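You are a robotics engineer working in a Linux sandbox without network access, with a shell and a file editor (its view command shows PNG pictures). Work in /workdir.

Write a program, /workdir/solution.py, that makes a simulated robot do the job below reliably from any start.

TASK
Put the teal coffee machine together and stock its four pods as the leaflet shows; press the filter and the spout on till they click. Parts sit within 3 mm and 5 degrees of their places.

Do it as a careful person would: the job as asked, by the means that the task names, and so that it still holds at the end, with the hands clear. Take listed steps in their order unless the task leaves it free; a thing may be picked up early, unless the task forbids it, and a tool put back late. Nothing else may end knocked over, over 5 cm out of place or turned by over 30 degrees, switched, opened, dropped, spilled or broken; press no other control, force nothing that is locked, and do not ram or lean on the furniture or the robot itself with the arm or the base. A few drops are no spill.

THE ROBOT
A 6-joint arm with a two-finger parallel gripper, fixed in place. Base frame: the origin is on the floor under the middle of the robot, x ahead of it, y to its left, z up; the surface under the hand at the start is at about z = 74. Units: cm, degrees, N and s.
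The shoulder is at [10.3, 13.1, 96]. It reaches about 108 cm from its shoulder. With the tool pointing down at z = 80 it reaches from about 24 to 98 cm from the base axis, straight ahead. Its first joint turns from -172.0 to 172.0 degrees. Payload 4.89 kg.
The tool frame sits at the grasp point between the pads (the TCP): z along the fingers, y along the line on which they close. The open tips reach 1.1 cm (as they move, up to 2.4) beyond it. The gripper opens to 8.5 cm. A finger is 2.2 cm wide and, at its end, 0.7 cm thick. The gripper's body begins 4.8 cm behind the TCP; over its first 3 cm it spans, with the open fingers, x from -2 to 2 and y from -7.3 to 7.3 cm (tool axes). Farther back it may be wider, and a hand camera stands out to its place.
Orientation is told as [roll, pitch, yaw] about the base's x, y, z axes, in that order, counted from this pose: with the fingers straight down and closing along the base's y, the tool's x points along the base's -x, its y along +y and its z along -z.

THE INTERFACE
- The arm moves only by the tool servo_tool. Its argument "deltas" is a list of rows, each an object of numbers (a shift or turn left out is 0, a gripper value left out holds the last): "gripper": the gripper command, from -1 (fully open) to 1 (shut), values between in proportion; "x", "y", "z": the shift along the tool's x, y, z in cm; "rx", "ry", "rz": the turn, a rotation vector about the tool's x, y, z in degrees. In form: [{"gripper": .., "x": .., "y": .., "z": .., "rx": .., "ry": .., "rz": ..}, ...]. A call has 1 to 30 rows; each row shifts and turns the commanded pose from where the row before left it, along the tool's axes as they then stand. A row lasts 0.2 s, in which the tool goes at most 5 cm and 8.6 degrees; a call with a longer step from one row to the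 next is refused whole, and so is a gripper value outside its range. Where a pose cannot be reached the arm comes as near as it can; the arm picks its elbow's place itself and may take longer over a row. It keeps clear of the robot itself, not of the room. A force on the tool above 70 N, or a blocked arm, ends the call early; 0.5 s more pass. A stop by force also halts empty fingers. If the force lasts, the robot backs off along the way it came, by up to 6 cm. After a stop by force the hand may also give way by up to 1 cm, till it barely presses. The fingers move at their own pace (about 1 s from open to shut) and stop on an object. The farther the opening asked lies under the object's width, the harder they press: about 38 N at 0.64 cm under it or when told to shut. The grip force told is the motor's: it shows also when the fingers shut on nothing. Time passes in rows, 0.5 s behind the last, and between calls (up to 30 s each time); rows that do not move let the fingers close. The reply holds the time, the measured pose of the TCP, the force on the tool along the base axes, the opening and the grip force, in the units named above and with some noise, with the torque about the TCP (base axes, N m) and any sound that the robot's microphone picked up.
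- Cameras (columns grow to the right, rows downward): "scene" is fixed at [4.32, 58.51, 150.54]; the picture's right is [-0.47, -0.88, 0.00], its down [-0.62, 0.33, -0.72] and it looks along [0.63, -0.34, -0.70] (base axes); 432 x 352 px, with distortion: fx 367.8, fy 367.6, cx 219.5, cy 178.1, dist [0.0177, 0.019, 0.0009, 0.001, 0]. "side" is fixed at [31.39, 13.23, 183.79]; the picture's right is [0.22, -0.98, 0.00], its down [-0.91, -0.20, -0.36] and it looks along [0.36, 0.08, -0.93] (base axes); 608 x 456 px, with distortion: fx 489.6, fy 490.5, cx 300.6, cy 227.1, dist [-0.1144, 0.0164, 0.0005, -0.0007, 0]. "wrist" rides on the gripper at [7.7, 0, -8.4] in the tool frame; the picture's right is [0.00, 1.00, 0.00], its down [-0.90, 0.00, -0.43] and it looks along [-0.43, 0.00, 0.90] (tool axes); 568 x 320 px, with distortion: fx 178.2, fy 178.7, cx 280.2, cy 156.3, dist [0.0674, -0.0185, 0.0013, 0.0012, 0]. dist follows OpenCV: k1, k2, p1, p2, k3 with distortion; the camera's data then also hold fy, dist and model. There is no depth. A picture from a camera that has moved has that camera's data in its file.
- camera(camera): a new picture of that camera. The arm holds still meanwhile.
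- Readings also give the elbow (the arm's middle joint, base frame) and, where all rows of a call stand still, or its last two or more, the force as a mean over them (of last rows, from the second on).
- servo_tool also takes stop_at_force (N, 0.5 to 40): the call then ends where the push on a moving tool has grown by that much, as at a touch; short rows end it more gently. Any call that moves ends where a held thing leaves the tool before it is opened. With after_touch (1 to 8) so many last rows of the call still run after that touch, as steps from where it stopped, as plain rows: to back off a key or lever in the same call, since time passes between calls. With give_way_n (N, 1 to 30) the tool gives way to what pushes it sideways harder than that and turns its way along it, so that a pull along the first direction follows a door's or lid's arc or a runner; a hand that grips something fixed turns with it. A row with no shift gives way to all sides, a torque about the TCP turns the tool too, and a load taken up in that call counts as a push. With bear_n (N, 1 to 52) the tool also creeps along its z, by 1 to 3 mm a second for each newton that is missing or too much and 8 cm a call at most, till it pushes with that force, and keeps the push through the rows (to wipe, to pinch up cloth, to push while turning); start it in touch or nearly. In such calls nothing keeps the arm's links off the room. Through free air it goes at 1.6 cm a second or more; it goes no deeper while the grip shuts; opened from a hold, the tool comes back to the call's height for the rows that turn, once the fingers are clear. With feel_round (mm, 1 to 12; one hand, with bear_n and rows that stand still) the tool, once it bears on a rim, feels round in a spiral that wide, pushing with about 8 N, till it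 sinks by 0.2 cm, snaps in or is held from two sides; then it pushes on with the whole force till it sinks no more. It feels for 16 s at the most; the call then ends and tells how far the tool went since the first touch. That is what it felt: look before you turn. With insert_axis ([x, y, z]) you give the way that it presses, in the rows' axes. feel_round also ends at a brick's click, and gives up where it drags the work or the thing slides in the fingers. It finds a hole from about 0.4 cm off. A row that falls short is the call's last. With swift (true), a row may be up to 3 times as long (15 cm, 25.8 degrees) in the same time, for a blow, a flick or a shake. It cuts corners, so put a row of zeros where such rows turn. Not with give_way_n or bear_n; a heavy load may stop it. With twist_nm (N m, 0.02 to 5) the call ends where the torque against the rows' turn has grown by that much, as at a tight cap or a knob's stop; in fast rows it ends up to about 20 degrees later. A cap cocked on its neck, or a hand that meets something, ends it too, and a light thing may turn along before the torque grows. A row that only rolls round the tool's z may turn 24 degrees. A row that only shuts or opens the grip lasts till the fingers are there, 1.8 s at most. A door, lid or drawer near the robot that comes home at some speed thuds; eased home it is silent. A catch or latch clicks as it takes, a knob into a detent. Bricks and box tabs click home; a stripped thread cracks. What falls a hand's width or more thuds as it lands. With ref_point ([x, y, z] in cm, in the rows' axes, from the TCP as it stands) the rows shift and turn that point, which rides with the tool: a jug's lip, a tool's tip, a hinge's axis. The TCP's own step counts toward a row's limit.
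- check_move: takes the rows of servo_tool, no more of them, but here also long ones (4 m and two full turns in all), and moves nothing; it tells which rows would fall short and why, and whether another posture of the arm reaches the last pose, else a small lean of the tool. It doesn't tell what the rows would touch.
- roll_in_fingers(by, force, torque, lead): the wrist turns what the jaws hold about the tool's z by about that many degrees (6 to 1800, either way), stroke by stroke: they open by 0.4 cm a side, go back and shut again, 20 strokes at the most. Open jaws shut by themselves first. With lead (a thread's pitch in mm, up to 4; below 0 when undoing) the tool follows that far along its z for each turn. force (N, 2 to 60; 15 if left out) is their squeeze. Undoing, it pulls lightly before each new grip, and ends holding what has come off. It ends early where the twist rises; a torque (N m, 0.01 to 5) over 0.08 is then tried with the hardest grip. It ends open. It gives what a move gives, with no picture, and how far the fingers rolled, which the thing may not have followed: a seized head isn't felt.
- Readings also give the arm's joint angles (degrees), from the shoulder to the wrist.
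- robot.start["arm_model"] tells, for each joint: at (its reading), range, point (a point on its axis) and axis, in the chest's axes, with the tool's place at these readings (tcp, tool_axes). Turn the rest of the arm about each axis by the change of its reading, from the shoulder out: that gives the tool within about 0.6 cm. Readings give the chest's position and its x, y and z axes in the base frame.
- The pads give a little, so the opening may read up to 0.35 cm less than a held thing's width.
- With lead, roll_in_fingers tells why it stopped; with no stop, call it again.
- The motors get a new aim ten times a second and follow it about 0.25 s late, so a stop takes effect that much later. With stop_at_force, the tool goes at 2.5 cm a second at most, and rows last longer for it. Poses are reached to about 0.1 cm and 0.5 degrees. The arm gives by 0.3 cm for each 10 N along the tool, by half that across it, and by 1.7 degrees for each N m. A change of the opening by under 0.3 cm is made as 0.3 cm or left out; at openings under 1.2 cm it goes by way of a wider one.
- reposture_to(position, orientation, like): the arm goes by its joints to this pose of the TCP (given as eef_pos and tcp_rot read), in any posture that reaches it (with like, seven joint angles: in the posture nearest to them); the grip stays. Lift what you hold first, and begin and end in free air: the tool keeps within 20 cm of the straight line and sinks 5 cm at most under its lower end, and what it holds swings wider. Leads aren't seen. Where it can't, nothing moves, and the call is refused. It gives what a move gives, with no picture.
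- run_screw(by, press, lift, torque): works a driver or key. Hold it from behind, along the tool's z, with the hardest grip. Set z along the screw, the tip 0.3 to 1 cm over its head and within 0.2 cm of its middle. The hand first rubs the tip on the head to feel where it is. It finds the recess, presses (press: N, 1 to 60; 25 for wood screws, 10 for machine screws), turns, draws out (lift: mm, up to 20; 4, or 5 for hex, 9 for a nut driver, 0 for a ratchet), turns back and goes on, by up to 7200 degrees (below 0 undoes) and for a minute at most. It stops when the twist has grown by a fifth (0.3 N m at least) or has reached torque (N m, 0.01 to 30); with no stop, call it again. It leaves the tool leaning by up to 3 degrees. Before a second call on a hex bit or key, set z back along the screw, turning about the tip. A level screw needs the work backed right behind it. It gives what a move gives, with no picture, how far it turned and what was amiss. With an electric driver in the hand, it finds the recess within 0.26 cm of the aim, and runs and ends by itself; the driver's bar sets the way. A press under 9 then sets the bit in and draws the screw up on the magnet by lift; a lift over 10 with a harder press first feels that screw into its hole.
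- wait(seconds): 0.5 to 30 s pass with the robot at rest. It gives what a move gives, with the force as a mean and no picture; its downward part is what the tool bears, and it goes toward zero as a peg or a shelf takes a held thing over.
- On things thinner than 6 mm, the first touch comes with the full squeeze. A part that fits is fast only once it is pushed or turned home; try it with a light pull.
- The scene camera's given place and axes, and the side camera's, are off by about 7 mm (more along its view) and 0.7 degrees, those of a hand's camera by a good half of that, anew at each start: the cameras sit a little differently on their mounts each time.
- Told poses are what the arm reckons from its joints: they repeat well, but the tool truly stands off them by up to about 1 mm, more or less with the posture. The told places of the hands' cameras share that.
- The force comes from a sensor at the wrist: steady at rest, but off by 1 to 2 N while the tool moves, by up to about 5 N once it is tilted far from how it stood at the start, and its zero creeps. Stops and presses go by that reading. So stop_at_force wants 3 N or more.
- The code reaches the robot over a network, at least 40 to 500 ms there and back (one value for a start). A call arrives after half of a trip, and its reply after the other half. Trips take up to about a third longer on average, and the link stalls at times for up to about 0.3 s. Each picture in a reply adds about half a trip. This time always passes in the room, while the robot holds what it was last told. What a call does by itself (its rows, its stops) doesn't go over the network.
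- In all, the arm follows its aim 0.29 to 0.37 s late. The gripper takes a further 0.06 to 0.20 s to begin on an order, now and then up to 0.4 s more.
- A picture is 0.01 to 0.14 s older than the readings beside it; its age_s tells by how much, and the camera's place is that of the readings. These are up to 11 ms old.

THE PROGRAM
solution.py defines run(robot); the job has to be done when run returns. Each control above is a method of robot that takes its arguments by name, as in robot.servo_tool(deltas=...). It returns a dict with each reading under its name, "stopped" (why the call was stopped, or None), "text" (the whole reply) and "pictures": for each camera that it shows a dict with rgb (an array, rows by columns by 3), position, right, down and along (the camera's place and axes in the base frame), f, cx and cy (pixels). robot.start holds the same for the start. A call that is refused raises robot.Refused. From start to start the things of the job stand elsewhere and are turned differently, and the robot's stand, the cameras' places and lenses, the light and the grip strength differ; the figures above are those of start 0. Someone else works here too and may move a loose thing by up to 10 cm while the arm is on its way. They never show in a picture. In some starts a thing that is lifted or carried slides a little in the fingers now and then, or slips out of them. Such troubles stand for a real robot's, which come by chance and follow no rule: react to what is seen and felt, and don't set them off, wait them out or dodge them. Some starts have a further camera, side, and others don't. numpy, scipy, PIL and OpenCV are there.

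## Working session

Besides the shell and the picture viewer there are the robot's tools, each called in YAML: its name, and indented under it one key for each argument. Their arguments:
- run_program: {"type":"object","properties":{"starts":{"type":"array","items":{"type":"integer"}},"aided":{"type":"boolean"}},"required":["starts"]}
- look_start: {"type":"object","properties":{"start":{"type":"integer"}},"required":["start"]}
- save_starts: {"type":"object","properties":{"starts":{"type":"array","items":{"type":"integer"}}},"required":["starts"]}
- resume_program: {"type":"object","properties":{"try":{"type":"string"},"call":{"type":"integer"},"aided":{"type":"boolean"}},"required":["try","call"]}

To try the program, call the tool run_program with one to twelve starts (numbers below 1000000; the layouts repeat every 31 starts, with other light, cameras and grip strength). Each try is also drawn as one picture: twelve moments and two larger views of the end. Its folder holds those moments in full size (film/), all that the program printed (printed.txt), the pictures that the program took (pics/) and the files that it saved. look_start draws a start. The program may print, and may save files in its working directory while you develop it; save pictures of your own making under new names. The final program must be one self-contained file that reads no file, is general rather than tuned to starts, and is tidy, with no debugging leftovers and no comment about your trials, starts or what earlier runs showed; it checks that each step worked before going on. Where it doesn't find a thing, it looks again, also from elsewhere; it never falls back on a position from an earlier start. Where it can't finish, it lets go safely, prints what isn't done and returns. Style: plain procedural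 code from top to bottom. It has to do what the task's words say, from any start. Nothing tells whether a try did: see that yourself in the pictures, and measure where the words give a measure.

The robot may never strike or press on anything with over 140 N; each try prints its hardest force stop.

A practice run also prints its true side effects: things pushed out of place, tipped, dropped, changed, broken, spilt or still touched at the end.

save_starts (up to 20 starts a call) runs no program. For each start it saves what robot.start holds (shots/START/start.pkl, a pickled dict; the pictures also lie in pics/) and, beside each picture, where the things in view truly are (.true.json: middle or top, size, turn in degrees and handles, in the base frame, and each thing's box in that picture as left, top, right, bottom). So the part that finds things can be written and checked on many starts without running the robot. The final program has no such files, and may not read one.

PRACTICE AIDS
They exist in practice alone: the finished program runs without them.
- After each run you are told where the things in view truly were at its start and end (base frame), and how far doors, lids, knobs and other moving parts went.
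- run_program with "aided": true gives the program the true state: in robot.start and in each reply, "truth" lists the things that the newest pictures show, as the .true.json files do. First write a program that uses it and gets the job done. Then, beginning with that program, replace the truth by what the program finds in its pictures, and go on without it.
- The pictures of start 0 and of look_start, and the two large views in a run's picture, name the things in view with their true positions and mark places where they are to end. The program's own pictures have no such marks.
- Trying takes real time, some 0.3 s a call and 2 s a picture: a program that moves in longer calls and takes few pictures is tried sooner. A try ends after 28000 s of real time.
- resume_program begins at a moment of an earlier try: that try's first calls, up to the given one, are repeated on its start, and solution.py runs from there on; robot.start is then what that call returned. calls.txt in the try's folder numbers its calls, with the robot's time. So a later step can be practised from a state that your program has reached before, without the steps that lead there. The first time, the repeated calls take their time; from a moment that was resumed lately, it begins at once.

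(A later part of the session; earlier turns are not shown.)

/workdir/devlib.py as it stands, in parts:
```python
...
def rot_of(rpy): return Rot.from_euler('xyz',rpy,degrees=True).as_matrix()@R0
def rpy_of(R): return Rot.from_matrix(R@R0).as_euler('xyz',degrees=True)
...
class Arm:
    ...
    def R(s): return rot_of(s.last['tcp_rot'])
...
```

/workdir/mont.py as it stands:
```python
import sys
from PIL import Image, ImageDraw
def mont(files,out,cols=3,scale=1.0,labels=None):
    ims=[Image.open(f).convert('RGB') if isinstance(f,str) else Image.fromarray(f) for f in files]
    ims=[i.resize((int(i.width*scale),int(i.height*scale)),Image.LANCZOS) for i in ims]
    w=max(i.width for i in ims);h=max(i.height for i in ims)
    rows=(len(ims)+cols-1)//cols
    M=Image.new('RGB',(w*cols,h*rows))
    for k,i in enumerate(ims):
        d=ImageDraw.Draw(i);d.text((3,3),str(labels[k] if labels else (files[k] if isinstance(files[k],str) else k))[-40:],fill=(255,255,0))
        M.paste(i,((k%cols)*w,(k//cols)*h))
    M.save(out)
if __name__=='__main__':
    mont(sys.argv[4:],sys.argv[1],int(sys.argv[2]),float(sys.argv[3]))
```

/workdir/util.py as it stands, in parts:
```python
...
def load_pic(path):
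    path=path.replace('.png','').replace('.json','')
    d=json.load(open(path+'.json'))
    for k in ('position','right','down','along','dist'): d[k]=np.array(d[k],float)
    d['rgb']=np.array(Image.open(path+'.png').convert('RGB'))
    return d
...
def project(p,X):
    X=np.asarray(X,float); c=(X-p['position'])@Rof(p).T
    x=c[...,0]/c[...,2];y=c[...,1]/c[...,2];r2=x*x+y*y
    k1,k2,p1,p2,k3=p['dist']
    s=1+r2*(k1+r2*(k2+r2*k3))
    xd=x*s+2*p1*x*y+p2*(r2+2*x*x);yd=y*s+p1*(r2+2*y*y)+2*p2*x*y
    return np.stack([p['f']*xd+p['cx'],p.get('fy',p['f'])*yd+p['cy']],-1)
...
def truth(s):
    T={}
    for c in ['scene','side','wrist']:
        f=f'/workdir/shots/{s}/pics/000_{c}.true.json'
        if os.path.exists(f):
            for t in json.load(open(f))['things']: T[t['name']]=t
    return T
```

View /workdir/v/a.png

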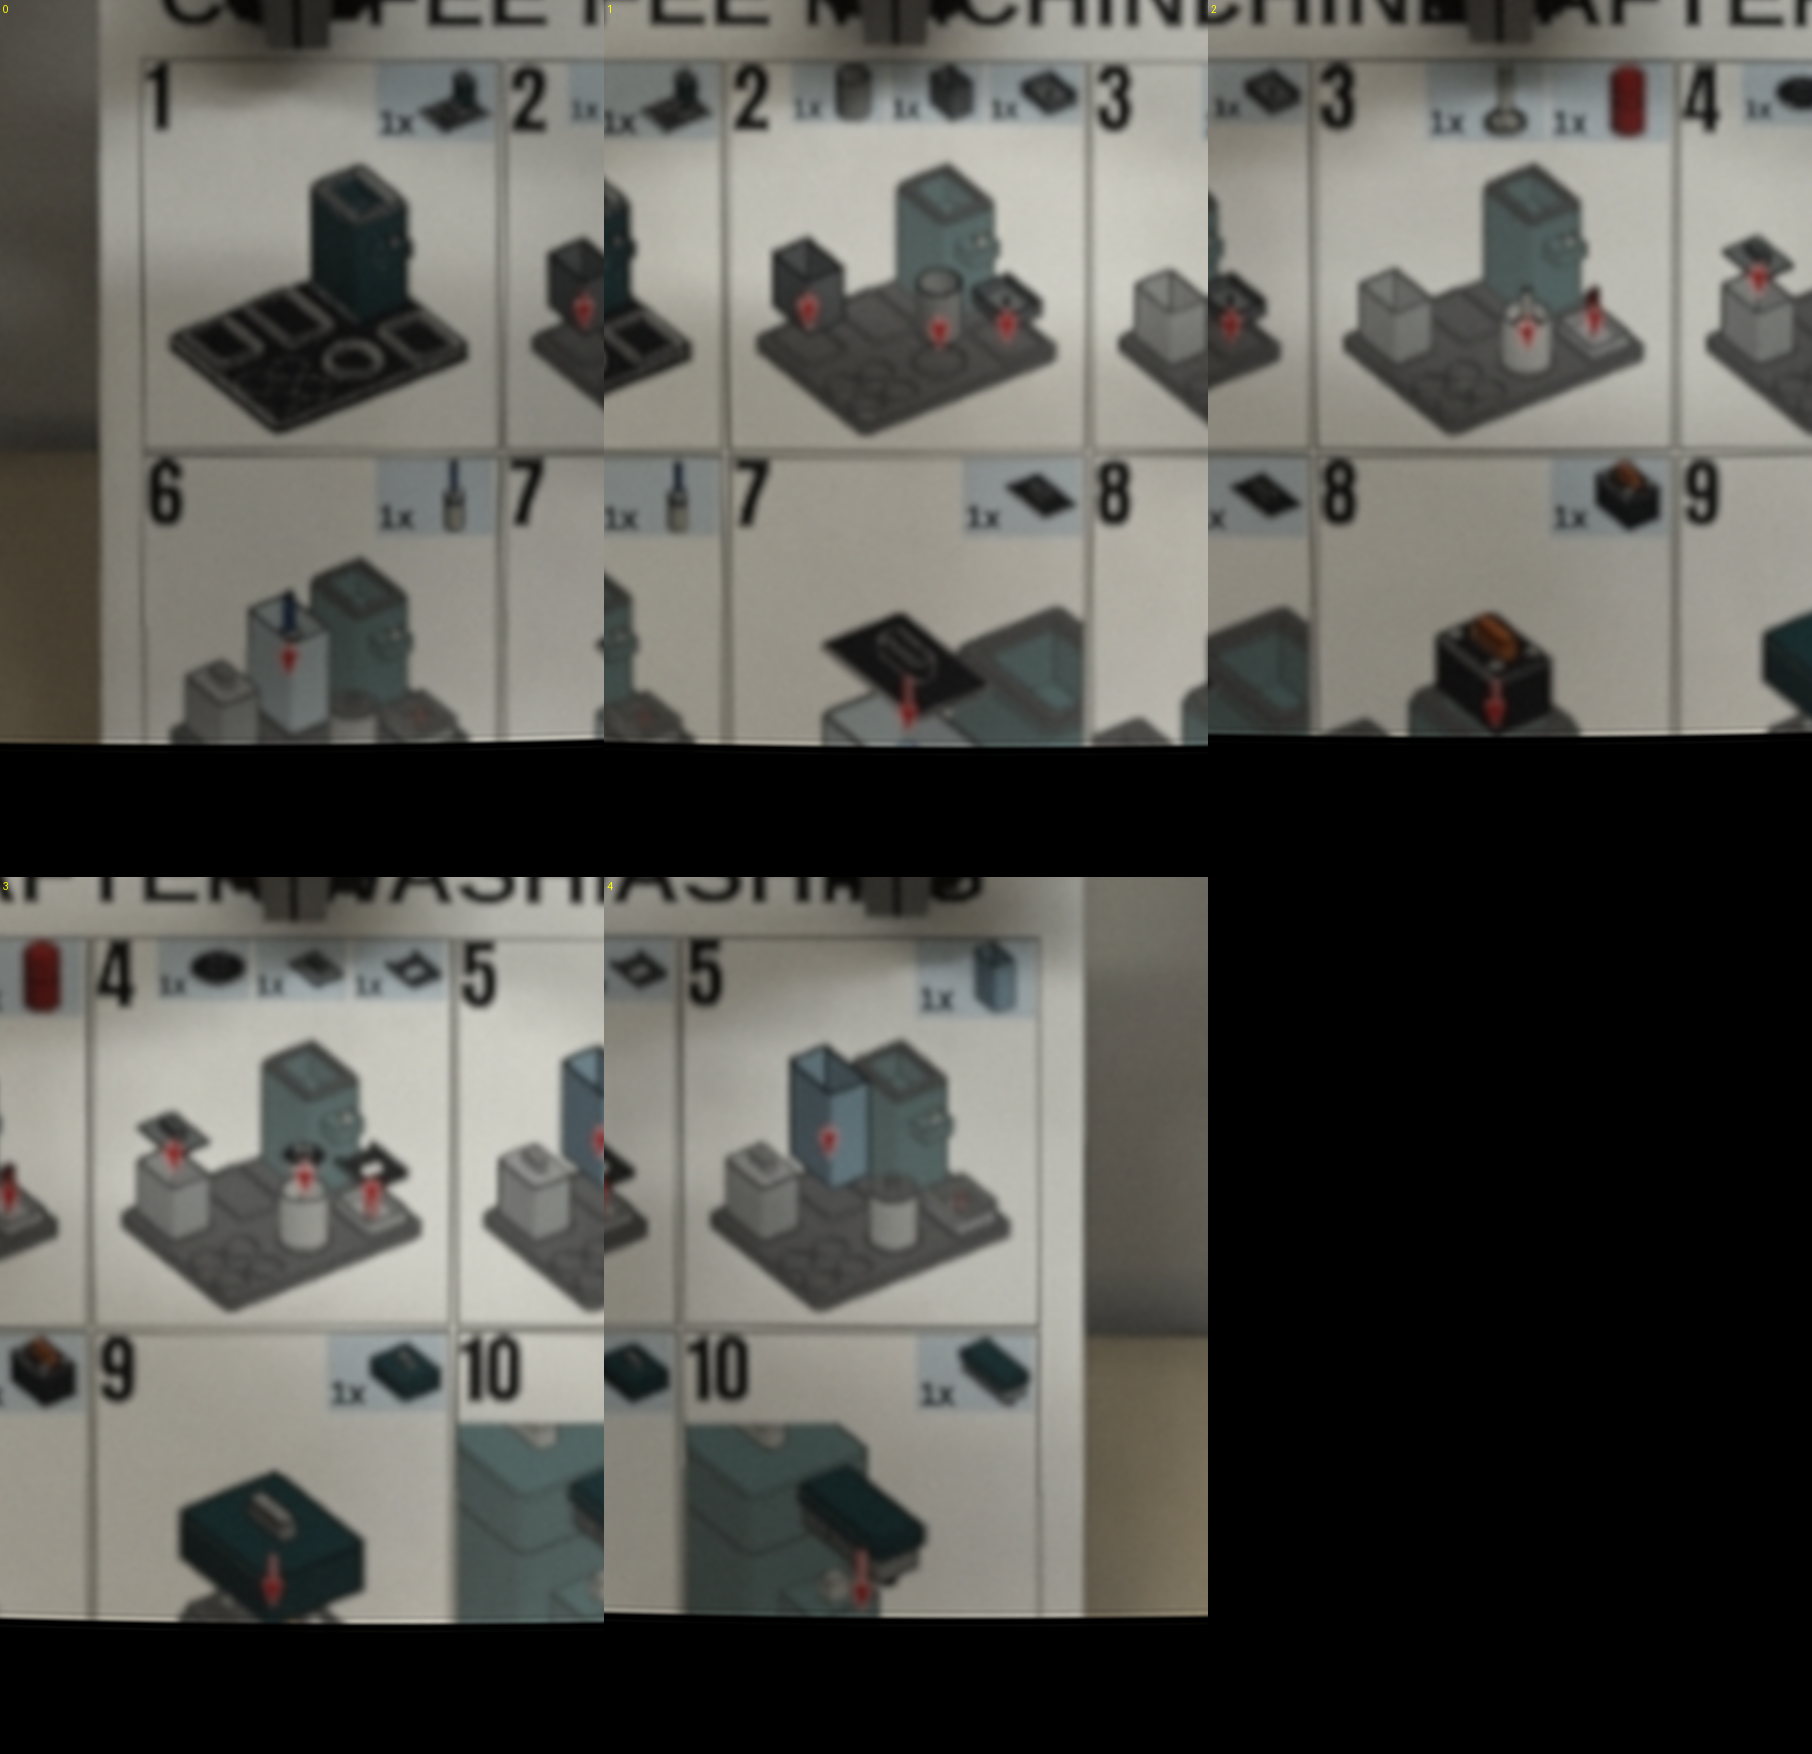

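View /workdir/v/b.png

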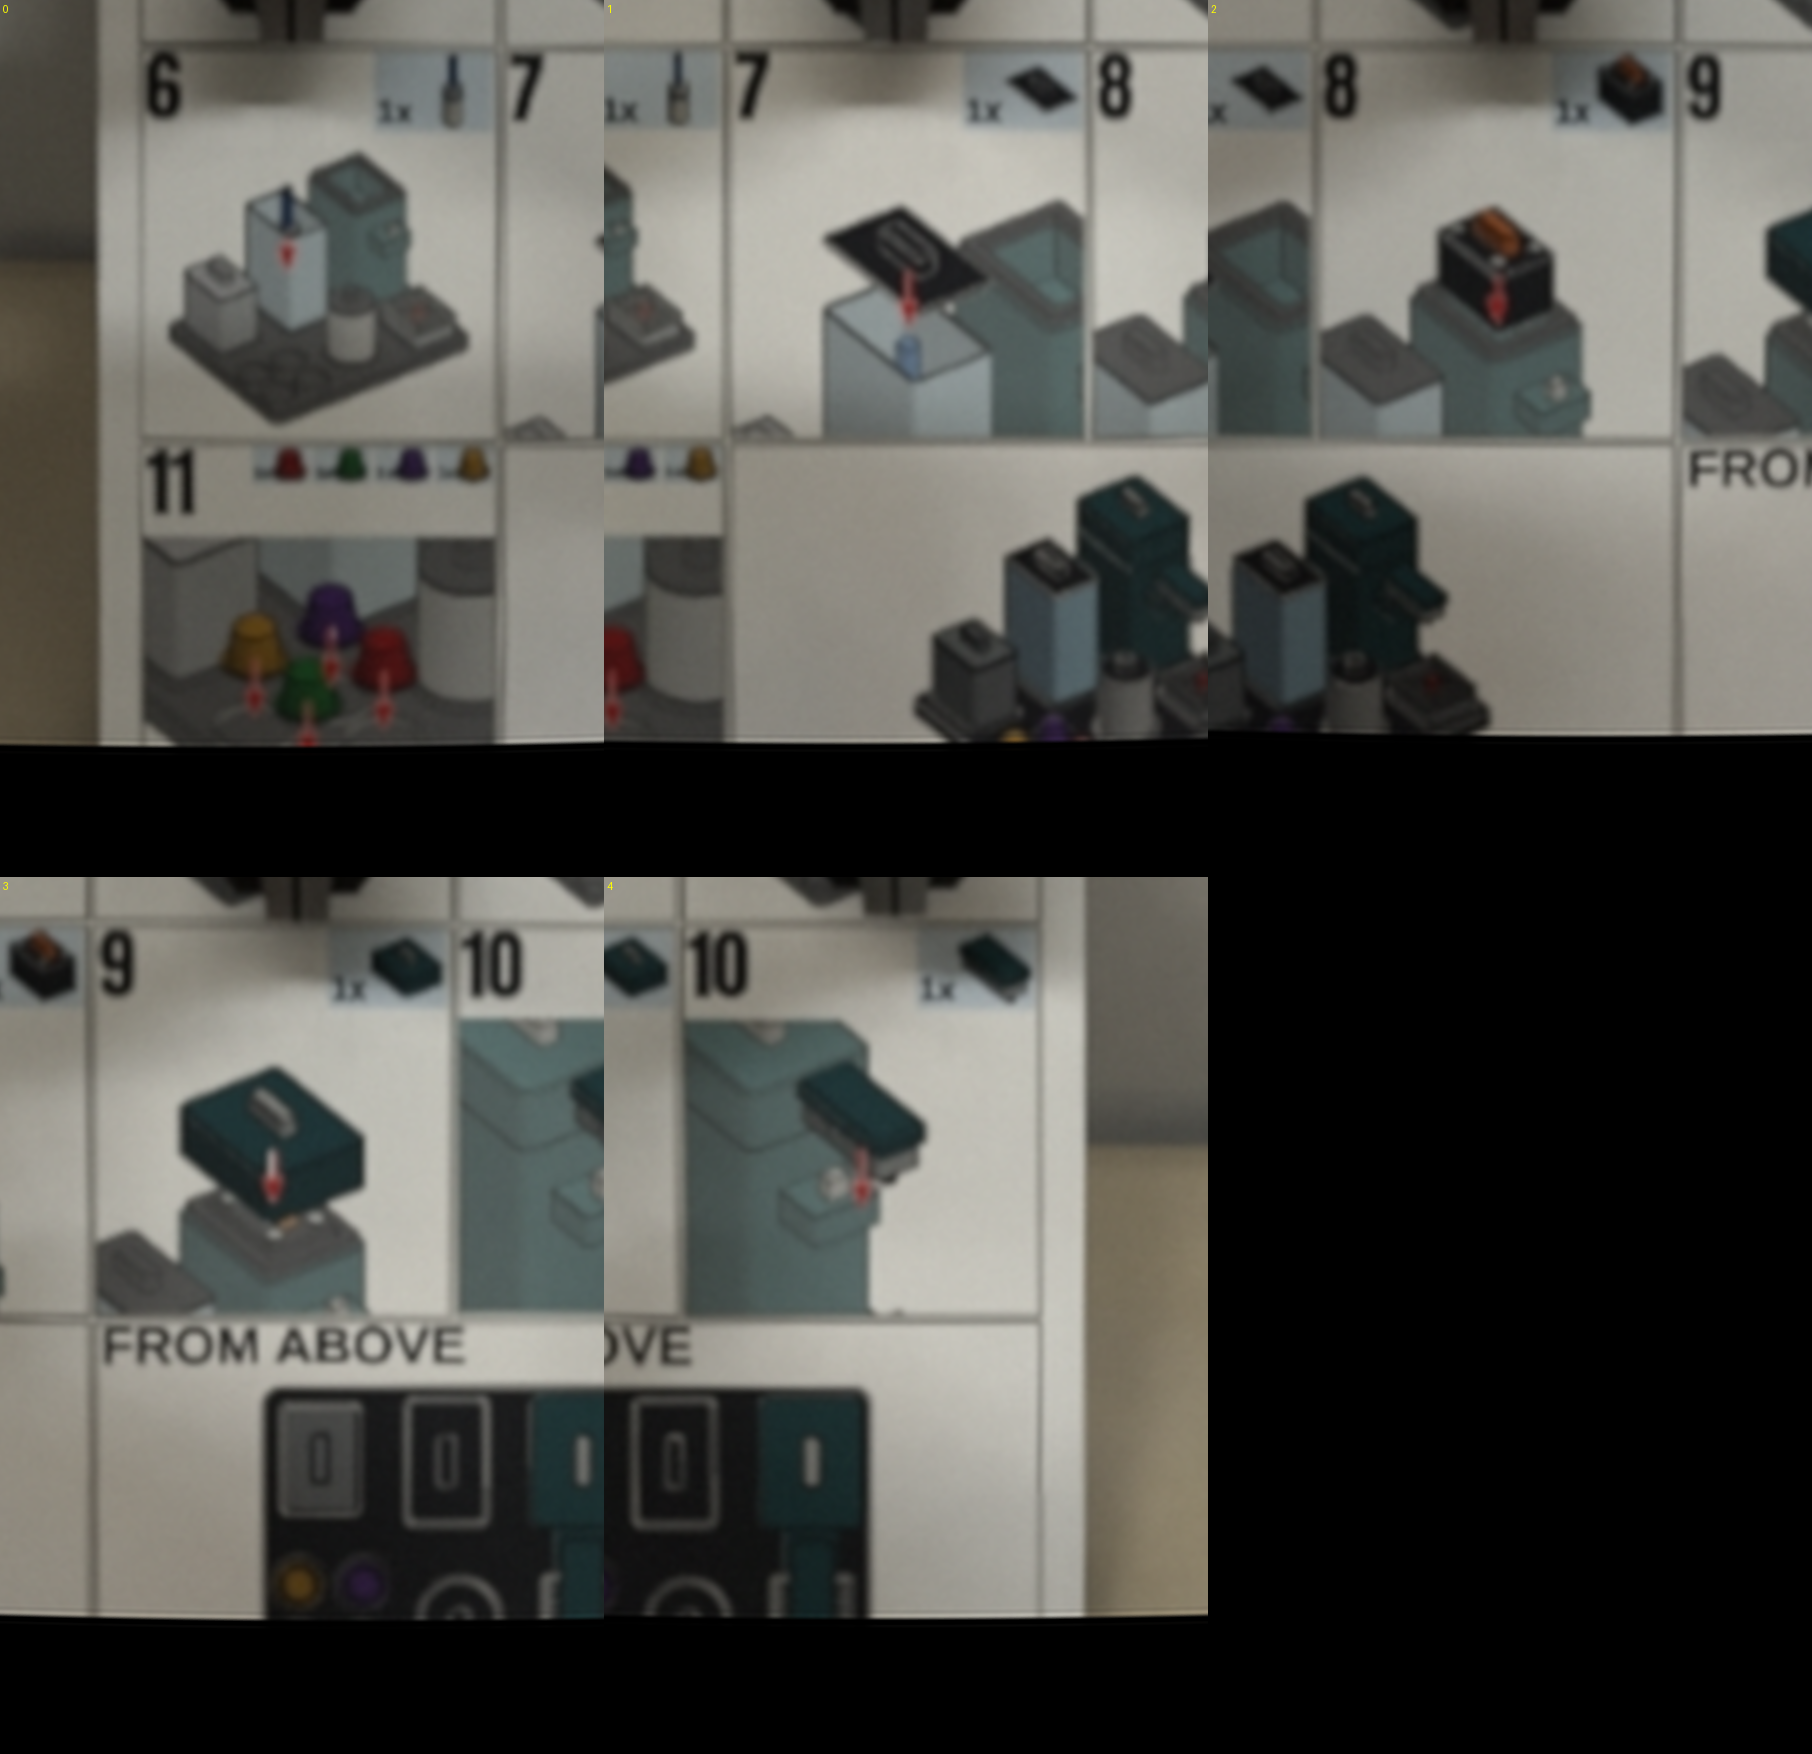

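```bash
cd /workdir; python3 -c "
from util import *
from mont import mont
for s in range(31):
    T=truth(s);p=load_pic(f'shots/{s}/pics/000_wrist')
    g=cv2.cvtColor(p['rgb'],cv2.COLOR_RGB2GRAY).astype(np.float32)
    a=cv2.GaussianBlur(g,(0,0),0.7);b=cv2.GaussianBlur(g,(0,0),2.5)
    ga=np.hypot(*np.gradient(a));gb=np.hypot(*np.gradient(b))
    m=gb>np.percentile(gb,98)
    far=sorted([(round(np.hypot(*t['centre'][:2])),k.split()[-2][:5]+k.split()[-1]) for k,t in T.items()])
    print(s,'sharp %.2f'%np.percentile(ga[m]/gb[m],90),'noise %.2f'%np.median(np.abs(g-a)),'mean %.0f'%g.mean(),p['f'],p['dist'],far[0],far[-4:])
mont([f'shots/{s}/pics/000_wrist.png' for s in range(0,31,2)][:15],'v/a.png',3)
"
```

```text
0 sharp 2.22 noise 0.38 mean 91 178.2 [ 0.0674 -0.0185  0.0013  0.0012  0.    ] (54, 'cupgrid') [(97, 'brewunit'), (98, 'tanklid'), (100, 'coffepod'), (108, 'watertank')]
1 sharp 2.69 noise 0.64 mean 110 178.2 [ 0.0674 -0.0185  0.0013  0.0012  0.    ] (56, 'redfloat') [(99, 'coffepod'), (101, 'brewunit'), (102, 'tanklid'), (112, 'watertank')]
2 sharp 2.55 noise 0.58 mean 103 178.2 [ 0.0674 -0.0185  0.0013  0.0012  0.    ] (60, 'cupgrid') [(99, 'brewunit'), (103, 'coffepod'), (106, 'tanklid'), (112, 'watertank')]
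3 sharp 2.86 noise 0.49 mean 101 178.2 [ 0.0674 -0.0185  0.0013  0.0012  0.    ] (59, 'cupgrid') [(93, 'coffepod'), (95, 'brewunit'), (98, 'tanklid'), (106, 'watertank')]
4 sharp 2.55 noise 0.90 mean 112 178.2 [ 0.0674 -0.0185  0.0013  0.0012  0.    ] (55, 'frothwhisk') [(100, 'brewunit'), (101, 'coffepod'), (104, 'tanklid'), (112, 'watertank')]
5 sharp 2.60 noise 0.50 mean 106 178.2 [ 0.0674 -0.0185  0.0013  0.0012  0.    ] (61, 'frothwhisk') [(96, 'machihood'), (101, 'brewunit'), (103, 'tanklid'), (112, 'watertank')]
6 sharp 2.68 noise 0.49 mean 104 178.2 [ 0.0674 -0.0185  0.0013  0.0012  0.    ] (43, 'redfloat') [(93, 'brewunit'), (94, 'coffepod'), (97, 'tanklid'), (103, 'watertank')]
7 sharp 2.25 noise 0.75 mean 110 178.2 [ 0.0674 -0.0185  0.0013  0.0012  0.    ] (44, 'redfloat') [(98, 'brewunit'), (98, 'coffepod'), (102, 'tanklid'), (110, 'watertank')]
8 sharp 3.06 noise 1.07 mean 103 178.2 [ 0.0674 -0.0185  0.0013  0.0012  0.    ] (59, 'redfloat') [(100, 'coffepod'), (102, 'brewunit'), (105, 'tanklid'), (113, 'watertank')]
9 sharp 2.44 noise 0.57 mean 80 178.2 [ 0.0674 -0.0185  0.0013  0.0012  0.    ] (53, 'cupgrid') [(102, 'brewunit'), (104, 'coffepod'), (104, 'tanklid'), (109, 'watertank')]
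10 sharp 2.49 noise 0.96 mean 96 178.2 [ 0.0674 -0.0185  0.0013  0.0012  0.    ] (55, 'redfloat') [(95, 'brewunit'), (96, 'coffepod'), (96, 'tanklid'), (105, 'watertank')]
11 sharp 2.43 noise 0.54 mean 120 178.2 [ 0.0674 -0.0185  0.0013  0.0012  0.    ] (48, 'cupgrid') [(84, 'coffepod'), (88, 'brewunit'), (91, 'tanklid'), (98, 'watertank')]
12 sharp 2.84 noise 0.49 mean 102 178.2 [ 0.0674 -0.0185  0.0013  0.0012  0.    ] (48, 'redfloat') [(95, 'brewunit'), (98, 'tanklid'), (102, 'coffepod'), (107, 'watertank')]
13 sharp 2.31 noise 0.51 mean 99 178.2 [ 0.0674 -0.0185  0.0013  0.0012  0.    ] (48, 'cupgrid') [(92, 'tanklid'), (93, 'brewunit'), (101, 'coffepod'), (105, 'watertank')]
14 sharp 2.76 noise 0.55 mean 97 178.2 [ 0.0674 -0.0185  0.0013  0.0012  0.    ] (53, 'redfloat') [(92, 'coffepod'), (94, 'brewunit'), (96, 'tanklid'), (105, 'watertank')]
15 sharp 2.86 noise 0.55 mean 101 178.2 [ 0.0674 -0.0185  0.0013  0.0012  0.    ] (54, 'cupgrid') [(97, 'brewunit'), (100, 'coffepod'), (100, 'tanklid'), (107, 'watertank')]
16 sharp 2.55 noise 0.71 mean 97 178.2 [ 0.0674 -0.0185  0.0013  0.0012  0.    ] (58, 'redfloat') [(98, 'brewunit'), (102, 'tanklid'), (104, 'coffepod'), (110, 'watertank')]
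17 sharp 2.54 noise 0.42 mean 96 178.2 [ 0.0674 -0.0185  0.0013  0.0012  0.    ] (52, 'cupgrid') [(94, 'coffepod'), (96, 'brewunit'), (99, 'tanklid'), (107, 'watertank')]
18 sharp 2.47 noise 0.43 mean 118 178.2 [ 0.0674 -0.0185  0.0013  0.0012  0.    ] (55, 'frothwhisk') [(99, 'coffepod'), (104, 'tanklid'), (106, 'brewunit'), (114, 'watertank')]
19 sharp 2.39 noise 0.40 mean 91 178.2 [ 0.0674 -0.0185  0.0013  0.0012  0.    ] (65, 'driptray') [(99, 'brewunit'), (99, 'tanklid'), (102, 'coffepod'), (108, 'watertank')]
20 sharp 2.45 noise 0.55 mean 119 178.2 [ 0.0674 -0.0185  0.0013  0.0012  0.    ] (59, 'podbox') [(92, 'coffepod'), (98, 'brewunit'), (98, 'tanklid'), (107, 'watertank')]
21 sharp 2.51 noise 0.96 mean 78 178.2 [ 0.0674 -0.0185  0.0013  0.0012  0.    ] (60, 'driptray') [(89, 'coffepod'), (94, 'brewunit'), (95, 'tanklid'), (104, 'watertank')]
22 sharp 2.48 noise 0.47 mean 109 178.2 [ 0.0674 -0.0185  0.0013  0.0012  0.    ] (63, 'cupgrid') [(98, 'coffepod'), (104, 'tanklid'), (106, 'brewunit'), (115, 'watertank')]
23 sharp 2.70 noise 0.48 mean 78 178.2 [ 0.0674 -0.0185  0.0013  0.0012  0.    ] (55, 'cupgrid') [(93, 'brewunit'), (93, 'coffepod'), (96, 'tanklid'), (104, 'watertank')]
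24 sharp 2.73 noise 0.64 mean 98 178.2 [ 0.0674 -0.0185  0.0013  0.0012  0.    ] (53, 'redfloat') [(80, 'tanklid'), (81, 'brewunit'), (81, 'podbox'), (87, 'watertank')]
25 sharp 2.92 noise 0.69 mean 124 178.2 [ 0.0674 -0.0185  0.0013  0.0012  0.    ] (58, 'driptray') [(93, 'coffepod'), (95, 'brewunit'), (95, 'tanklid'), (106, 'watertank')]
26 sharp 2.63 noise 0.98 mean 131 178.2 [ 0.0674 -0.0185  0.0013  0.0012  0.    ] (50, 'redfloat') [(91, 'coffepod'), (92, 'tanklid'), (101, 'watertank'), (108, 'coffepod')]
27 sharp 2.62 noise 0.42 mean 91 178.2 [ 0.0674 -0.0185  0.0013  0.0012  0.    ] (47, 'driptray') [(90, 'brewunit'), (90, 'tanklid'), (97, 'coffepod'), (101, 'watertank')]
28 sharp 2.73 noise 0.51 mean 86 178.2 [ 0.0674 -0.0185  0.0013  0.0012  0.    ] (46, 'cupgrid') [(94, 'coffepod'), (95, 'brewunit'), (97, 'tanklid'), (103, 'watertank')]
29 sharp 2.44 noise 0.34 mean 79 178.2 [ 0.0674 -0.0185  0.0013  0.0012  0.    ] (48, 'redfloat') [(96, 'tanklid'), (98, 'coffepod'), (100, 'coffepod'), (104, 'watertank')]
30 sharp 3.06 noise 0.76 mean 107 178.2 [ 0.0674 -0.0185  0.0013  0.0012  0.    ] (58, 'cupgrid') [(92, 'coffepod'), (93, 'brewunit'), (96, 'tanklid'), (104, 'watertank')]
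```

View /workdir/v/a.png

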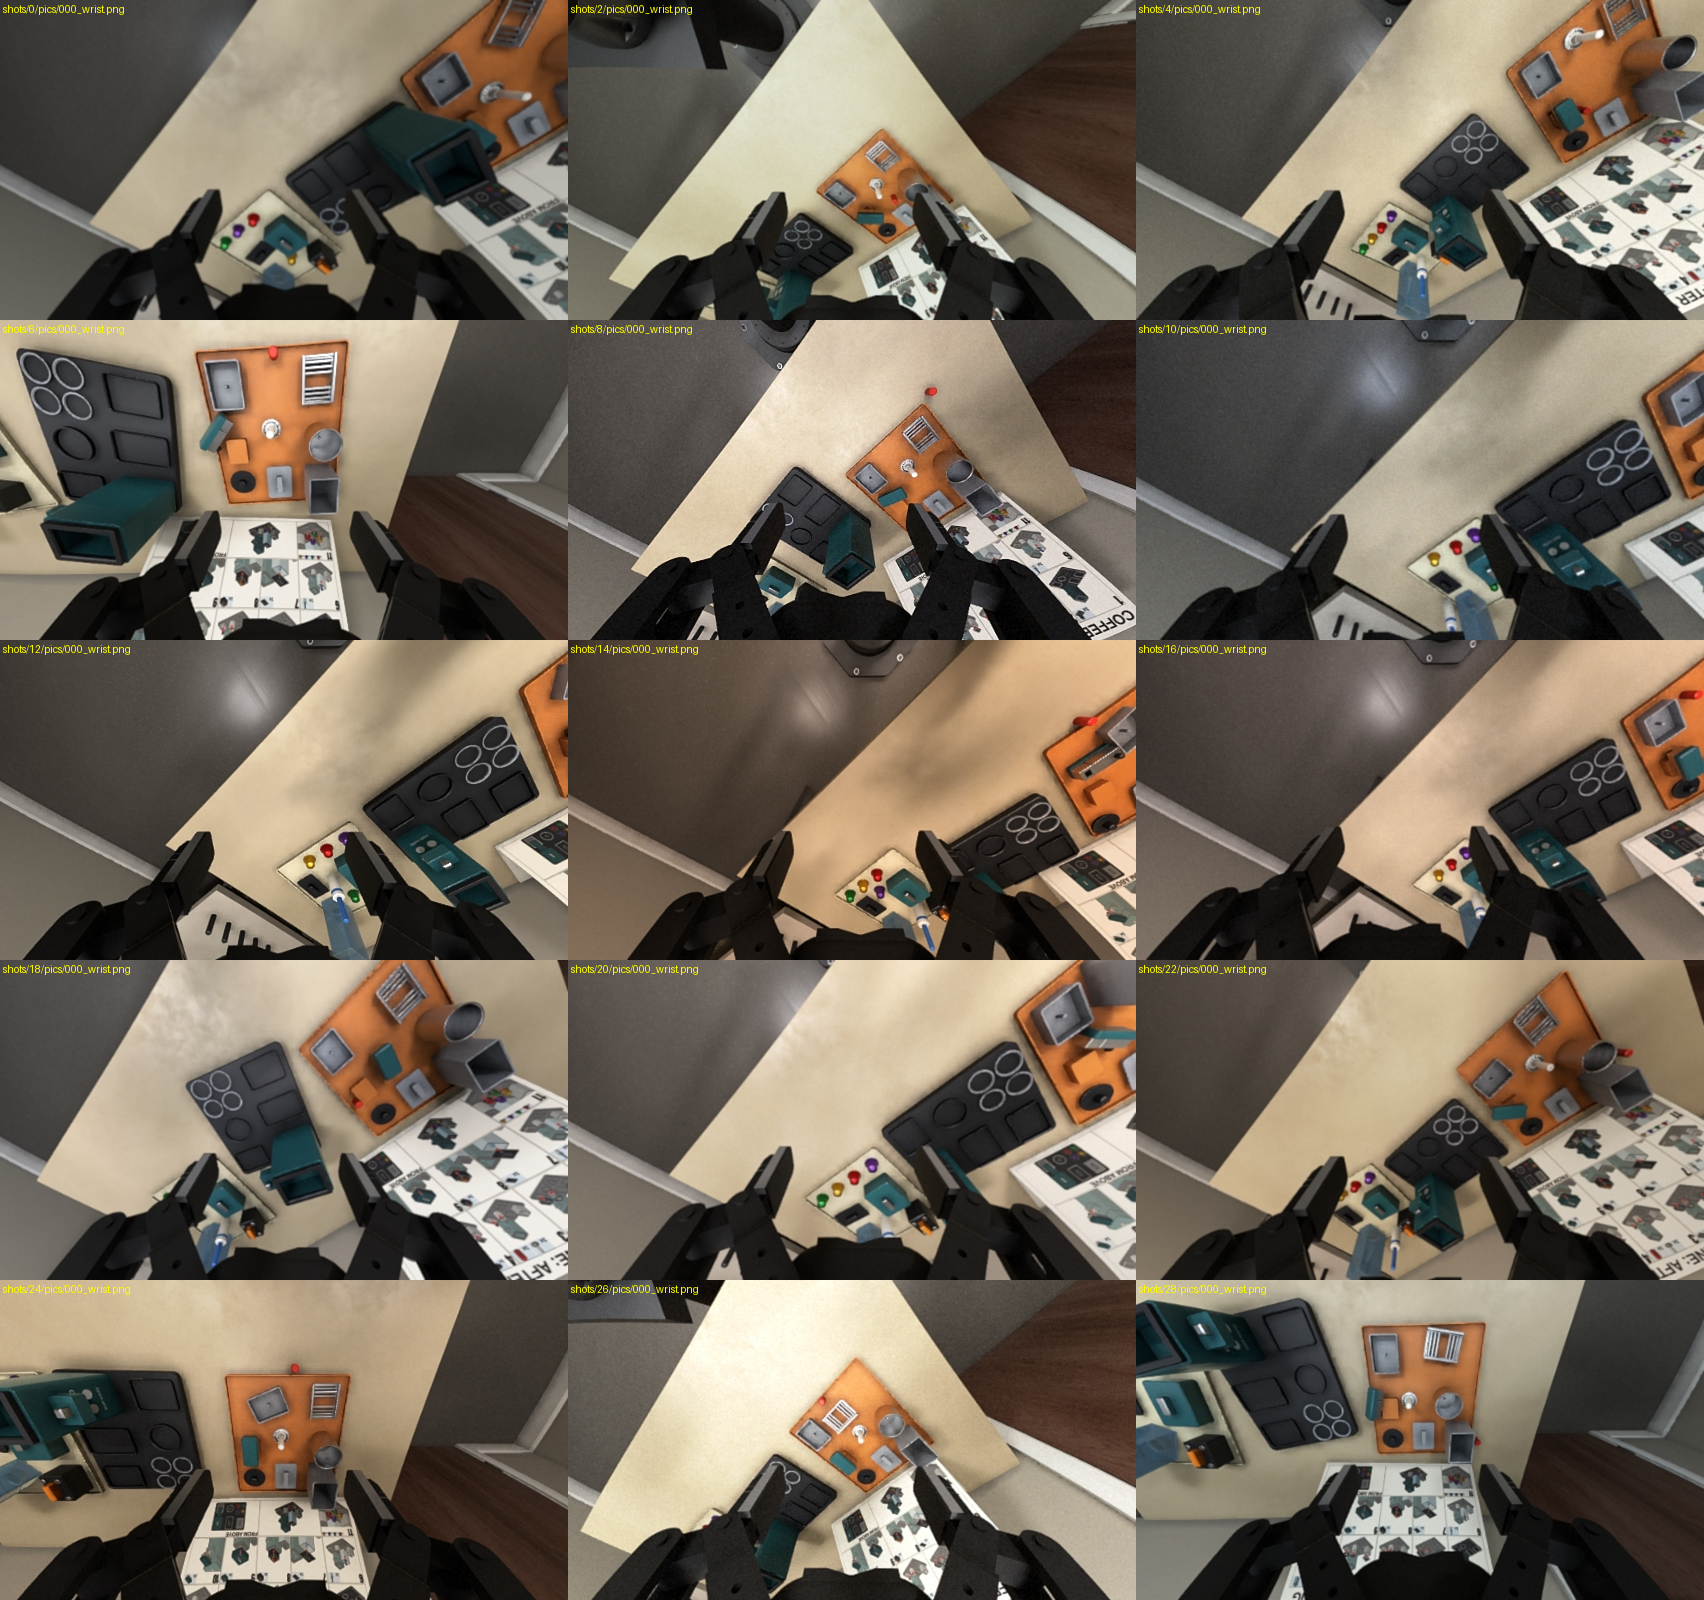

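save_starts:
  starts: [31,32,33,34,35,36,37,38,39,40,41,45,52,1000,1001,1002,1003,50000,50001,50002]

```text
shots/31: start.pkl, pics/000_scene.true.json, pics/000_wrist.true.json, pics/000_side.true.json
shots/32: start.pkl, pics/000_scene.true.json, pics/000_wrist.true.json, pics/000_side.true.json
shots/33: start.pkl, pics/000_scene.true.json, pics/000_wrist.true.json, pics/000_side.true.json
shots/34: start.pkl, pics/000_scene.true.json, pics/000_wrist.true.json, pics/000_side.true.json
shots/35: start.pkl, pics/000_scene.true.json, pics/000_wrist.true.json, pics/000_side.true.json
shots/36: start.pkl, pics/000_scene.true.json, pics/000_wrist.true.json, pics/000_side.true.json
shots/37: start.pkl, pics/000_scene.true.json, pics/000_wrist.true.json, pics/000_side.true.json
shots/38: start.pkl, pics/000_scene.true.json, pics/000_wrist.true.json, pics/000_side.true.json
shots/39: start.pkl, pics/000_scene.true.json, pics/000_wrist.true.json, pics/000_side.true.json
shots/40: start.pkl, pics/000_scene.true.json, pics/000_wrist.true.json, pics/000_side.true.json
shots/41: start.pkl, pics/000_scene.true.json, pics/000_wrist.true.json, pics/000_side.true.json
shots/45: start.pkl, pics/000_scene.true.json, pics/000_wrist.true.json, pics/000_side.true.json
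shots/52: start.pkl, pics/000_scene.true.json, pics/000_wrist.true.json, pics/000_side.true.json
shots/1000: start.pkl, pics/000_scene.true.json, pics/000_wrist.true.json, pics/000_side.true.json
shots/1001: start.pkl, pics/000_scene.true.json, pics/000_wrist.true.json, pics/000_side.true.json
shots/1002: start.pkl, pics/000_scene.true.json, pics/000_wrist.true.json, pics/000_side.true.json
shots/1003: start.pkl, pics/000_scene.true.json, pics/000_wrist.true.json, pics/000_side.true.json
shots/50000: start.pkl, pics/000_scene.true.json, pics/000_wrist.true.json, pics/000_side.true.json
shots/50001: start.pkl, pics/000_scene.true.json, pics/000_wrist.true.json, pics/000_side.true.json
shots/50002: start.pkl, pics/000_scene.true.json, pics/000_wrist.true.json, pics/000_side.true.json
```

```bash
cd /workdir; python3 -c "
from util import *
for s in [0,31,1,32,2,33,3,34,35,36,37,7,38,39,40,41,45,52,1000,1001,1002,1003,50000,50001,50002]:
    T=truth(s);d=pickle.load(open(f'shots/{s}/start.pkl','rb'))
    m=T['teal coffee machine'];f=T['red float']
    print(s,s%31,m['centre'],m['yaw'],f['centre'],f['tilt'],d['eef_pos'],list(d['pictures']),d['pictures']['scene']['position'],d['pictures']['scene']['rgb'].shape,d['pictures']['wrist']['f'],np.round(d['arm_model']['point'][0],1))
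for s in (30,3):
  for k,t in truth(s).items(): print(s,k,t['centre'],t['yaw'])
"

```

```text
0 0 [71.4, 16.7, 82.5] 130.0 [40.5, 50.0, 75.4] 0 [56.02, -2.42, 103.51] ['scene', 'wrist', 'side'] [  4.32  58.51 150.54] (352, 432, 3) 178.2 [6. 0. 0.]
31 0 [71.4, 16.7, 82.5] 130.0 [40.5, 50.0, 75.4] 0 [48.46, 15.8, 110.11] ['scene', 'wrist', 'side'] [ 78.4  -53.51 164.25] (352, 432, 3) 178.2 [6. 0. 0.]
1 1 [70.5, 15.7, 82.5] 34.0 [34.4, 44.0, 75.4] 0 [48.59, 33.2, 109.18] ['scene', 'wrist', 'side'] [ -2.85  41.48 149.73] (352, 432, 3) 178.2 [6. 0. 0.]
32 1 [70.5, 15.7, 82.5] 34.0 [34.4, 44.0, 75.4] 0 [57.43, -27.91, 103.86] ['scene', 'wrist', 'side'] [-18.43  32.76 198.12] (352, 432, 3) 178.2 [6. 0. 0.]
2 2 [73.4, 23.1, 82.5] -44.0 [49.0, 52.4, 75.8] 0 [24.02, 39.07, 108.76] ['scene', 'wrist', 'side'] [ 77.83 -51.03 157.38] (352, 432, 3) 178.2 [6. 0. 0.]
33 2 [73.4, 23.1, 82.5] -44.0 [49.0, 52.4, 75.8] 0 [55.06, -10.55, 109.24] ['scene', 'wrist', 'side'] [-11.45  55.12 140.87] (352, 432, 3) 178.2 [6. 0. 0.]
3 3 [64.7, 28.6, 82.5] -47.0 [38.4, 69.5, 75.4] 0 [53.63, 16.25, 101.87] ['scene', 'wrist', 'side'] [103.6  -75.45 162.48] (352, 432, 3) 178.2 [6. 0. 0.]
34 3 [64.7, 28.6, 82.5] -47.0 [38.4, 69.5, 75.4] 0 [48.75, -6.21, 102.33] ['scene', 'wrist', 'side'] [-35.25  63.2  178.53] (352, 432, 3) 178.2 [6. 0. 0.]
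35 4 [70.7, 21.1, 82.5] -42.0 [51.9, 46.8, 75.8] 0 [26.0, 49.32, 102.62] ['scene', 'wrist', 'side'] [ 88.07 -50.58 152.26] (352, 432, 3) 178.2 [6. 0. 0.]
36 5 [78.2, 31.3, 82.5] -41.0 [53.4, 45.9, 75.8] 0 [48.32, 21.49, 110.74] ['scene', 'wrist', 'side'] [ 70.72 -44.84 156.77] (352, 432, 3) 178.2 [6. 0. 0.]
37 6 [58.8, -34.9, 82.5] -10.0 [43.0, -2.6, 75.8] 0 [54.97, -32.35, 111.18] ['scene', 'wrist', 'side'] [ -3.31 -93.58 140.69] (352, 432, 3) 178.2 [6. 0. 0.]
7 7 [58.6, -37.6, 82.5] -89.0 [43.8, 7.4, 74.8] 88 [46.4, -35.68, 110.12] ['scene', 'wrist', 'side'] [ 19.53  52.31 182.67] (352, 432, 3) 178.2 [6. 0. 0.]
38 7 [58.6, -37.6, 82.5] -89.0 [43.8, 7.4, 74.8] 88 [31.66, -45.19, 102.4] ['scene', 'wrist', 'side'] [   7.24 -106.26  142.44] (352, 432, 3) 178.2 [6. 0. 0.]
39 8 [68.5, 20.5, 82.5] 49.0 [32.5, 49.5, 75.4] 0 [36.6, 50.22, 105.94] ['scene', 'wrist', 'side'] [ 82.53 -50.88 200.67] (352, 432, 3) 178.2 [6. 0. 0.]
40 9 [76.3, 14.1, 82.5] -38.0 [43.8, 31.6, 75.8] 0 [56.07, 0.91, 107.59] ['scene', 'wrist', 'side'] [ 87.1  -63.42 152.69] (352, 432, 3) 178.2 [6. 0. 0.]
41 10 [66.2, 26.7, 82.5] -44.0 [37.7, 39.4, 75.8] 0 [52.64, 19.19, 102.34] ['scene', 'wrist', 'side'] [ 22.02  57.18 169.64] (352, 432, 3) 178.2 [6. 0. 0.]
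45 14 [73.5, 31.1, 82.5] -45.0 [40.0, 34.6, 75.4] 0 [61.08, 7.47, 102.27] ['scene', 'wrist', 'side'] [ -3.91  44.88 156.66] (352, 432, 3) 178.2 [6. 0. 0.]
52 21 [67.9, 27.3, 82.5] -43.0 [44.7, 44.4, 75.8] 0 [57.77, -4.55, 102.53] ['scene', 'wrist', 'side'] [-30.39  53.87 180.86] (352, 432, 3) 178.2 [6. 0. 0.]
1000 8 [68.5, 20.5, 82.5] 49.0 [32.5, 49.5, 75.4] 0 [34.78, 42.92, 107.03] ['scene', 'wrist', 'side'] [ 73.33 -67.94 186.99] (352, 432, 3) 178.2 [6. 0. 0.]
1001 9 [76.3, 14.1, 82.5] -38.0 [43.8, 31.6, 75.8] 0 [30.94, 36.4, 110.61] ['scene', 'wrist', 'side'] [ 89.41 -90.48 176.21] (352, 432, 3) 178.2 [6. 0. 0.]
1002 10 [66.2, 26.7, 82.5] -44.0 [37.7, 39.4, 75.8] 0 [57.41, -15.73, 106.52] ['scene', 'wrist', 'side'] [ 88.99 -54.46 152.99] (352, 432, 3) 178.2 [6. 0. 0.]
1003 11 [58.7, -30.1, 82.5] -90.0 [72.9, 16.3, 75.4] 0 [40.67, -45.07, 108.62] ['scene', 'wrist', 'side'] [ 41.28  35.19 165.43] (352, 432, 3) 178.2 [6. 0. 0.]
50000 28 [54.9, -39.9, 82.5] -168.0 [69.1, 6.1, 75.4] 0 [29.37, -52.47, 102.57] ['scene', 'wrist', 'side'] [ 29.09  12.27 173.46] (352, 432, 3) 178.2 [6. 0. 0.]
50001 29 [67.3, 19.1, 82.5] -44.0 [37.8, 29.6, 75.4] 0 [32.68, 50.3, 110.71] ['scene', 'wrist', 'side'] [ 87.37 -61.84 141.04] (352, 432, 3) 178.2 [6. 0. 0.]
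50002 30 [70.4, 29.5, 82.5] -49.0 [48.2, 44.9, 75.8] 0 [49.36, 10.71, 111.35] ['scene', 'wrist', 'side'] [ 73.49 -48.94 152.53] (352, 432, 3) 178.2 [6. 0. 0.]
30 teal coffee machine [70.4, 29.5, 82.5] -49.0
30 drip tray [40.6, 42.2, 75.5] -47.0
30 red float [48.2, 44.9, 75.8] 51.0
30 cup grid [33.8, 47.6, 75.2] -45.0
30 grey pod box [47.6, 62.1, 78.4] -45.0
30 grey box lid [53.6, 56.1, 75.5] -45.0
30 frother jug [40.5, 55.0, 78.1] -45.0
30 frother whisk [46.2, 49.3, 77.5] -45.0
30 round frother lid [59.8, 50.5, 75.6] -45.0
30 clear water tank [104.1, 6.9, 81.4] -38.0
30 black tank lid [96.4, -2.9, 75.5] -38.0
30 brew unit [91.0, 17.8, 77.7] -38.0
30 teal machine hood [85.4, 6.6, 76.9] -38.0
30 gold coffee pod [86.6, -6.5, 75.8] -38.0
30 purple coffee pod [77.1, 1.0, 75.8] -38.0
30 green coffee pod [91.4, -10.2, 75.8] -38.0
3 teal coffee machine [64.7, 28.6, 82.5] -47.0
3 drip tray [43.0, 41.2, 75.5] -45.0
3 red float [38.4, 69.5, 75.4] -133.0
3 cup grid [31.5, 50.4, 75.3] 31.0
3 grey pod box [45.3, 67.2, 78.4] -45.0
3 grey box lid [51.3, 61.2, 75.5] -45.0
3 frother jug [38.2, 60.1, 78.1] -45.0
3 frother whisk [40.9, 52.3, 77.5] -21.0
3 round frother lid [57.5, 55.6, 75.6] -45.0
3 clear water tank [105.3, 13.2, 81.4] -37.0
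3 black tank lid [97.8, 3.2, 75.5] -37.0
3 brew unit [92.1, 23.9, 77.7] -37.0
3 teal machine hood [89.2, 12.0, 76.9] 47.0
3 gold coffee pod [88.1, -0.5, 75.8] -37.0
3 purple coffee pod [87.3, -11.5, 75.4] 153.0
3 green coffee pod [93.0, -4.2, 75.8] -37.0
```

```bash
cd /workdir; cat > kin.py <<'E'
import numpy as np
from scipy.spatial.transform import Rotation as Rot
UP=np.array([0,0,1.])
BASE=np.array([6.0,0,96.0]);L1,L2,SIDE,W5,W6=42.5,39.2,13.4,10.0,24.2
QMIN=np.radians([-165,-90,8,-60,12,-170]);QMAX=np.radians([165,108,158,268,165,170])
def fk(q):
    q=np.asarray(q,float);o=np.zeros_like(q[...,0])
    er=np.stack([np.cos(q[...,0]),np.sin(q[...,0]),o],-1);el=np.cross(UP,er)
    def d(a): return er*np.sin(a)[...,None]+UP*np.cos(a)[...,None]
    E=BASE+L1*d(q[...,1]);W=E+L2*d(q[...,1]+q[...,2]);phi=q[...,1]+q[...,2]-q[...,3]
    a5=d(phi+np.pi/2)
    tz=-d(phi)*np.sin(q[...,4:5])+el*np.cos(q[...,4:5])
    tx=-a5*np.cos(q[...,5:6])-np.cross(tz,a5)*np.sin(q[...,5:6])
    P5=W+SIDE*el+W5*a5
    return P5+W6*tz,np.stack([tx,np.cross(tz,tx),tz],-1),(E,W,el,a5,P5)
def ik(p,R):
    tz=R[...,2];P5=p-W6*tz-BASE
    rho=np.hypot(P5[...,0],P5[...,1])
    q1=np.arctan2(P5[...,1],P5[...,0])-np.arcsin(np.minimum(SIDE/rho,1))
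    er=np.stack([np.cos(q1),np.sin(q1),0*q1],-1);el=np.cross(UP,er)
    a5=np.cross(tz,el);a5/=np.linalg.norm(a5,axis=-1,keepdims=True)+1e-12
    q5=np.arccos(np.clip((tz*el).sum(-1),-1,1))
    W=P5-W5*a5;r=(W*er).sum(-1);h=W[...,2]
    q3=np.arccos(np.clip((r*r+h*h-L1*L1-L2*L2)/(2*L1*L2),-1,1))
    q2=np.arctan2(r,h)-np.arctan2(L2*np.sin(q3),L1+L2*np.cos(q3))
    phi=np.arctan2(-a5[...,2],(a5*er).sum(-1))
    tx=R[...,0]
    q6=np.arctan2(-(tx*np.cross(tz,a5)).sum(-1),-(tx*a5).sum(-1))
    q=np.stack([q1,q2,q3,q2+q3-phi,q5,q6],-1)
    return q,((q>QMIN)&(q<QMAX)).all(-1)
E
python3 -c "
from kin import *
from devlib import *
import re
for l in open('runs/003_start0/printed.txt'):
    m=re.findall(r'\[([^\]]*)\]',l)
    if len(m)==5:
        p,r,_,_,j=[np.array(eval(x)) for x in m]
        q=np.radians(j[[0,1,3,4,5,6]]);P,R,_=fk(q)
        print(np.round(P-p,2),np.round(rpy_of(R)-r,1),np.round(np.degrees(ik(p,rot_of(r))[0]-q),1))
"
python3 -c "
from PIL import Image
from mont import mont
import numpy as np
from util import *
ims=[]
for s in list(range(42)):
  for c in ('scene','side'):
    p=load_pic(f'shots/{s}/pics/000_{c}');d=pickle.load(open(f'shots/{s}/start.pkl','rb'))
    X=np.array(d['eef_pos'])+[0,0,8];u=project(p,X);dist=(X-p['position'])@p['along']
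    r=int(16*p['f']/dist)
    if r*.7<u[0]<p['rgb'].shape[1]-r*.7 and r*.7<u[1]<p['rgb'].shape[0]-r*.7:
        im=Image.fromarray(p['rgb']).crop((u[0]-r,u[1]-r,u[0]+r,u[1]+r)).resize((400,400),Image.LANCZOS);ims.append((dist,np.array(im),f'{s} {c} {np.round(p[\"along\"],2)}'))
ims=[i for i in ims if 'scene' in i[2]]
ims.sort(key=lambda t:t[0]);mont([i[1] for i in ims[:12]],'v/a.png',4,1,[i[2] for i in ims[:12]])
"
```

```text
[ 0.01  0.03 -0.01] [-0. -0. -0.] [-0.   0.  -0.  -0.1  0.  -0. ]
[0.02 0.01 0.04] [-0.1  0.  -0. ] [-0.  -0.   0.1  0.1 -0.1 -0. ]
[ 0.04 -0.04  0.05] [ 0.1 -0.  -0.1] [ 0.  0.  0.  0.  0. -0.]
[-0.02  0.04 -0.03] [ 0.1 -0.  -0. ] [-0.  -0.   0.  -0.   0.1 -0. ]
[-0.06  0.04  0.04] [ 0.  0. -0.] [-0.1  0.   0.   0.1 -0.1 -0.1]
[-0.   -0.01  0.02] [0. 0. 0.] [0.  0.  0.  0.1 0.1 0. ]
[ 0.01 -0.03 -0.02] [-0.1  0.1  0. ] [ 0.  -0.   0.   0.1 -0.1  0.1]
[ 0.04 -0.05 -0.06] [-0.   0.1  0. ] [ 0. -0. -0.  0. -0.  0.]
[-0.05 -0.01 -0.11] [0.  0.1 0.1] [ 0.  -0.  -0.1  0.   0.1  0.1]
[ 0.01 -0.    0.  ] [-0.  0. -0.] [-0. -0.  0.  0. -0. -0.]
[-0.02  0.03 -0.04] [0.  0.  0.1] [-0. -0.  0.  0.  0.  0.]
[-0.06  0.06 -0.11] [ 0.2  0.  -0. ] [-0.  -0.1 -0.   0.   0.1 -0. ]
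[ 0.03 -0.07 -0.01] [-0.   0.1 -0. ] [ 0.1 -0.   0.   0.1 -0.   0. ]
[-0.01  0.03  0.06] [ 0. -0.  0.] [-0.  0.  0.  0.  0.  0.]
[0.08 0.   0.01] [ 0. -0.  0.] [ 0.1 -0.1  0.1  0.   0.   0.1]
```

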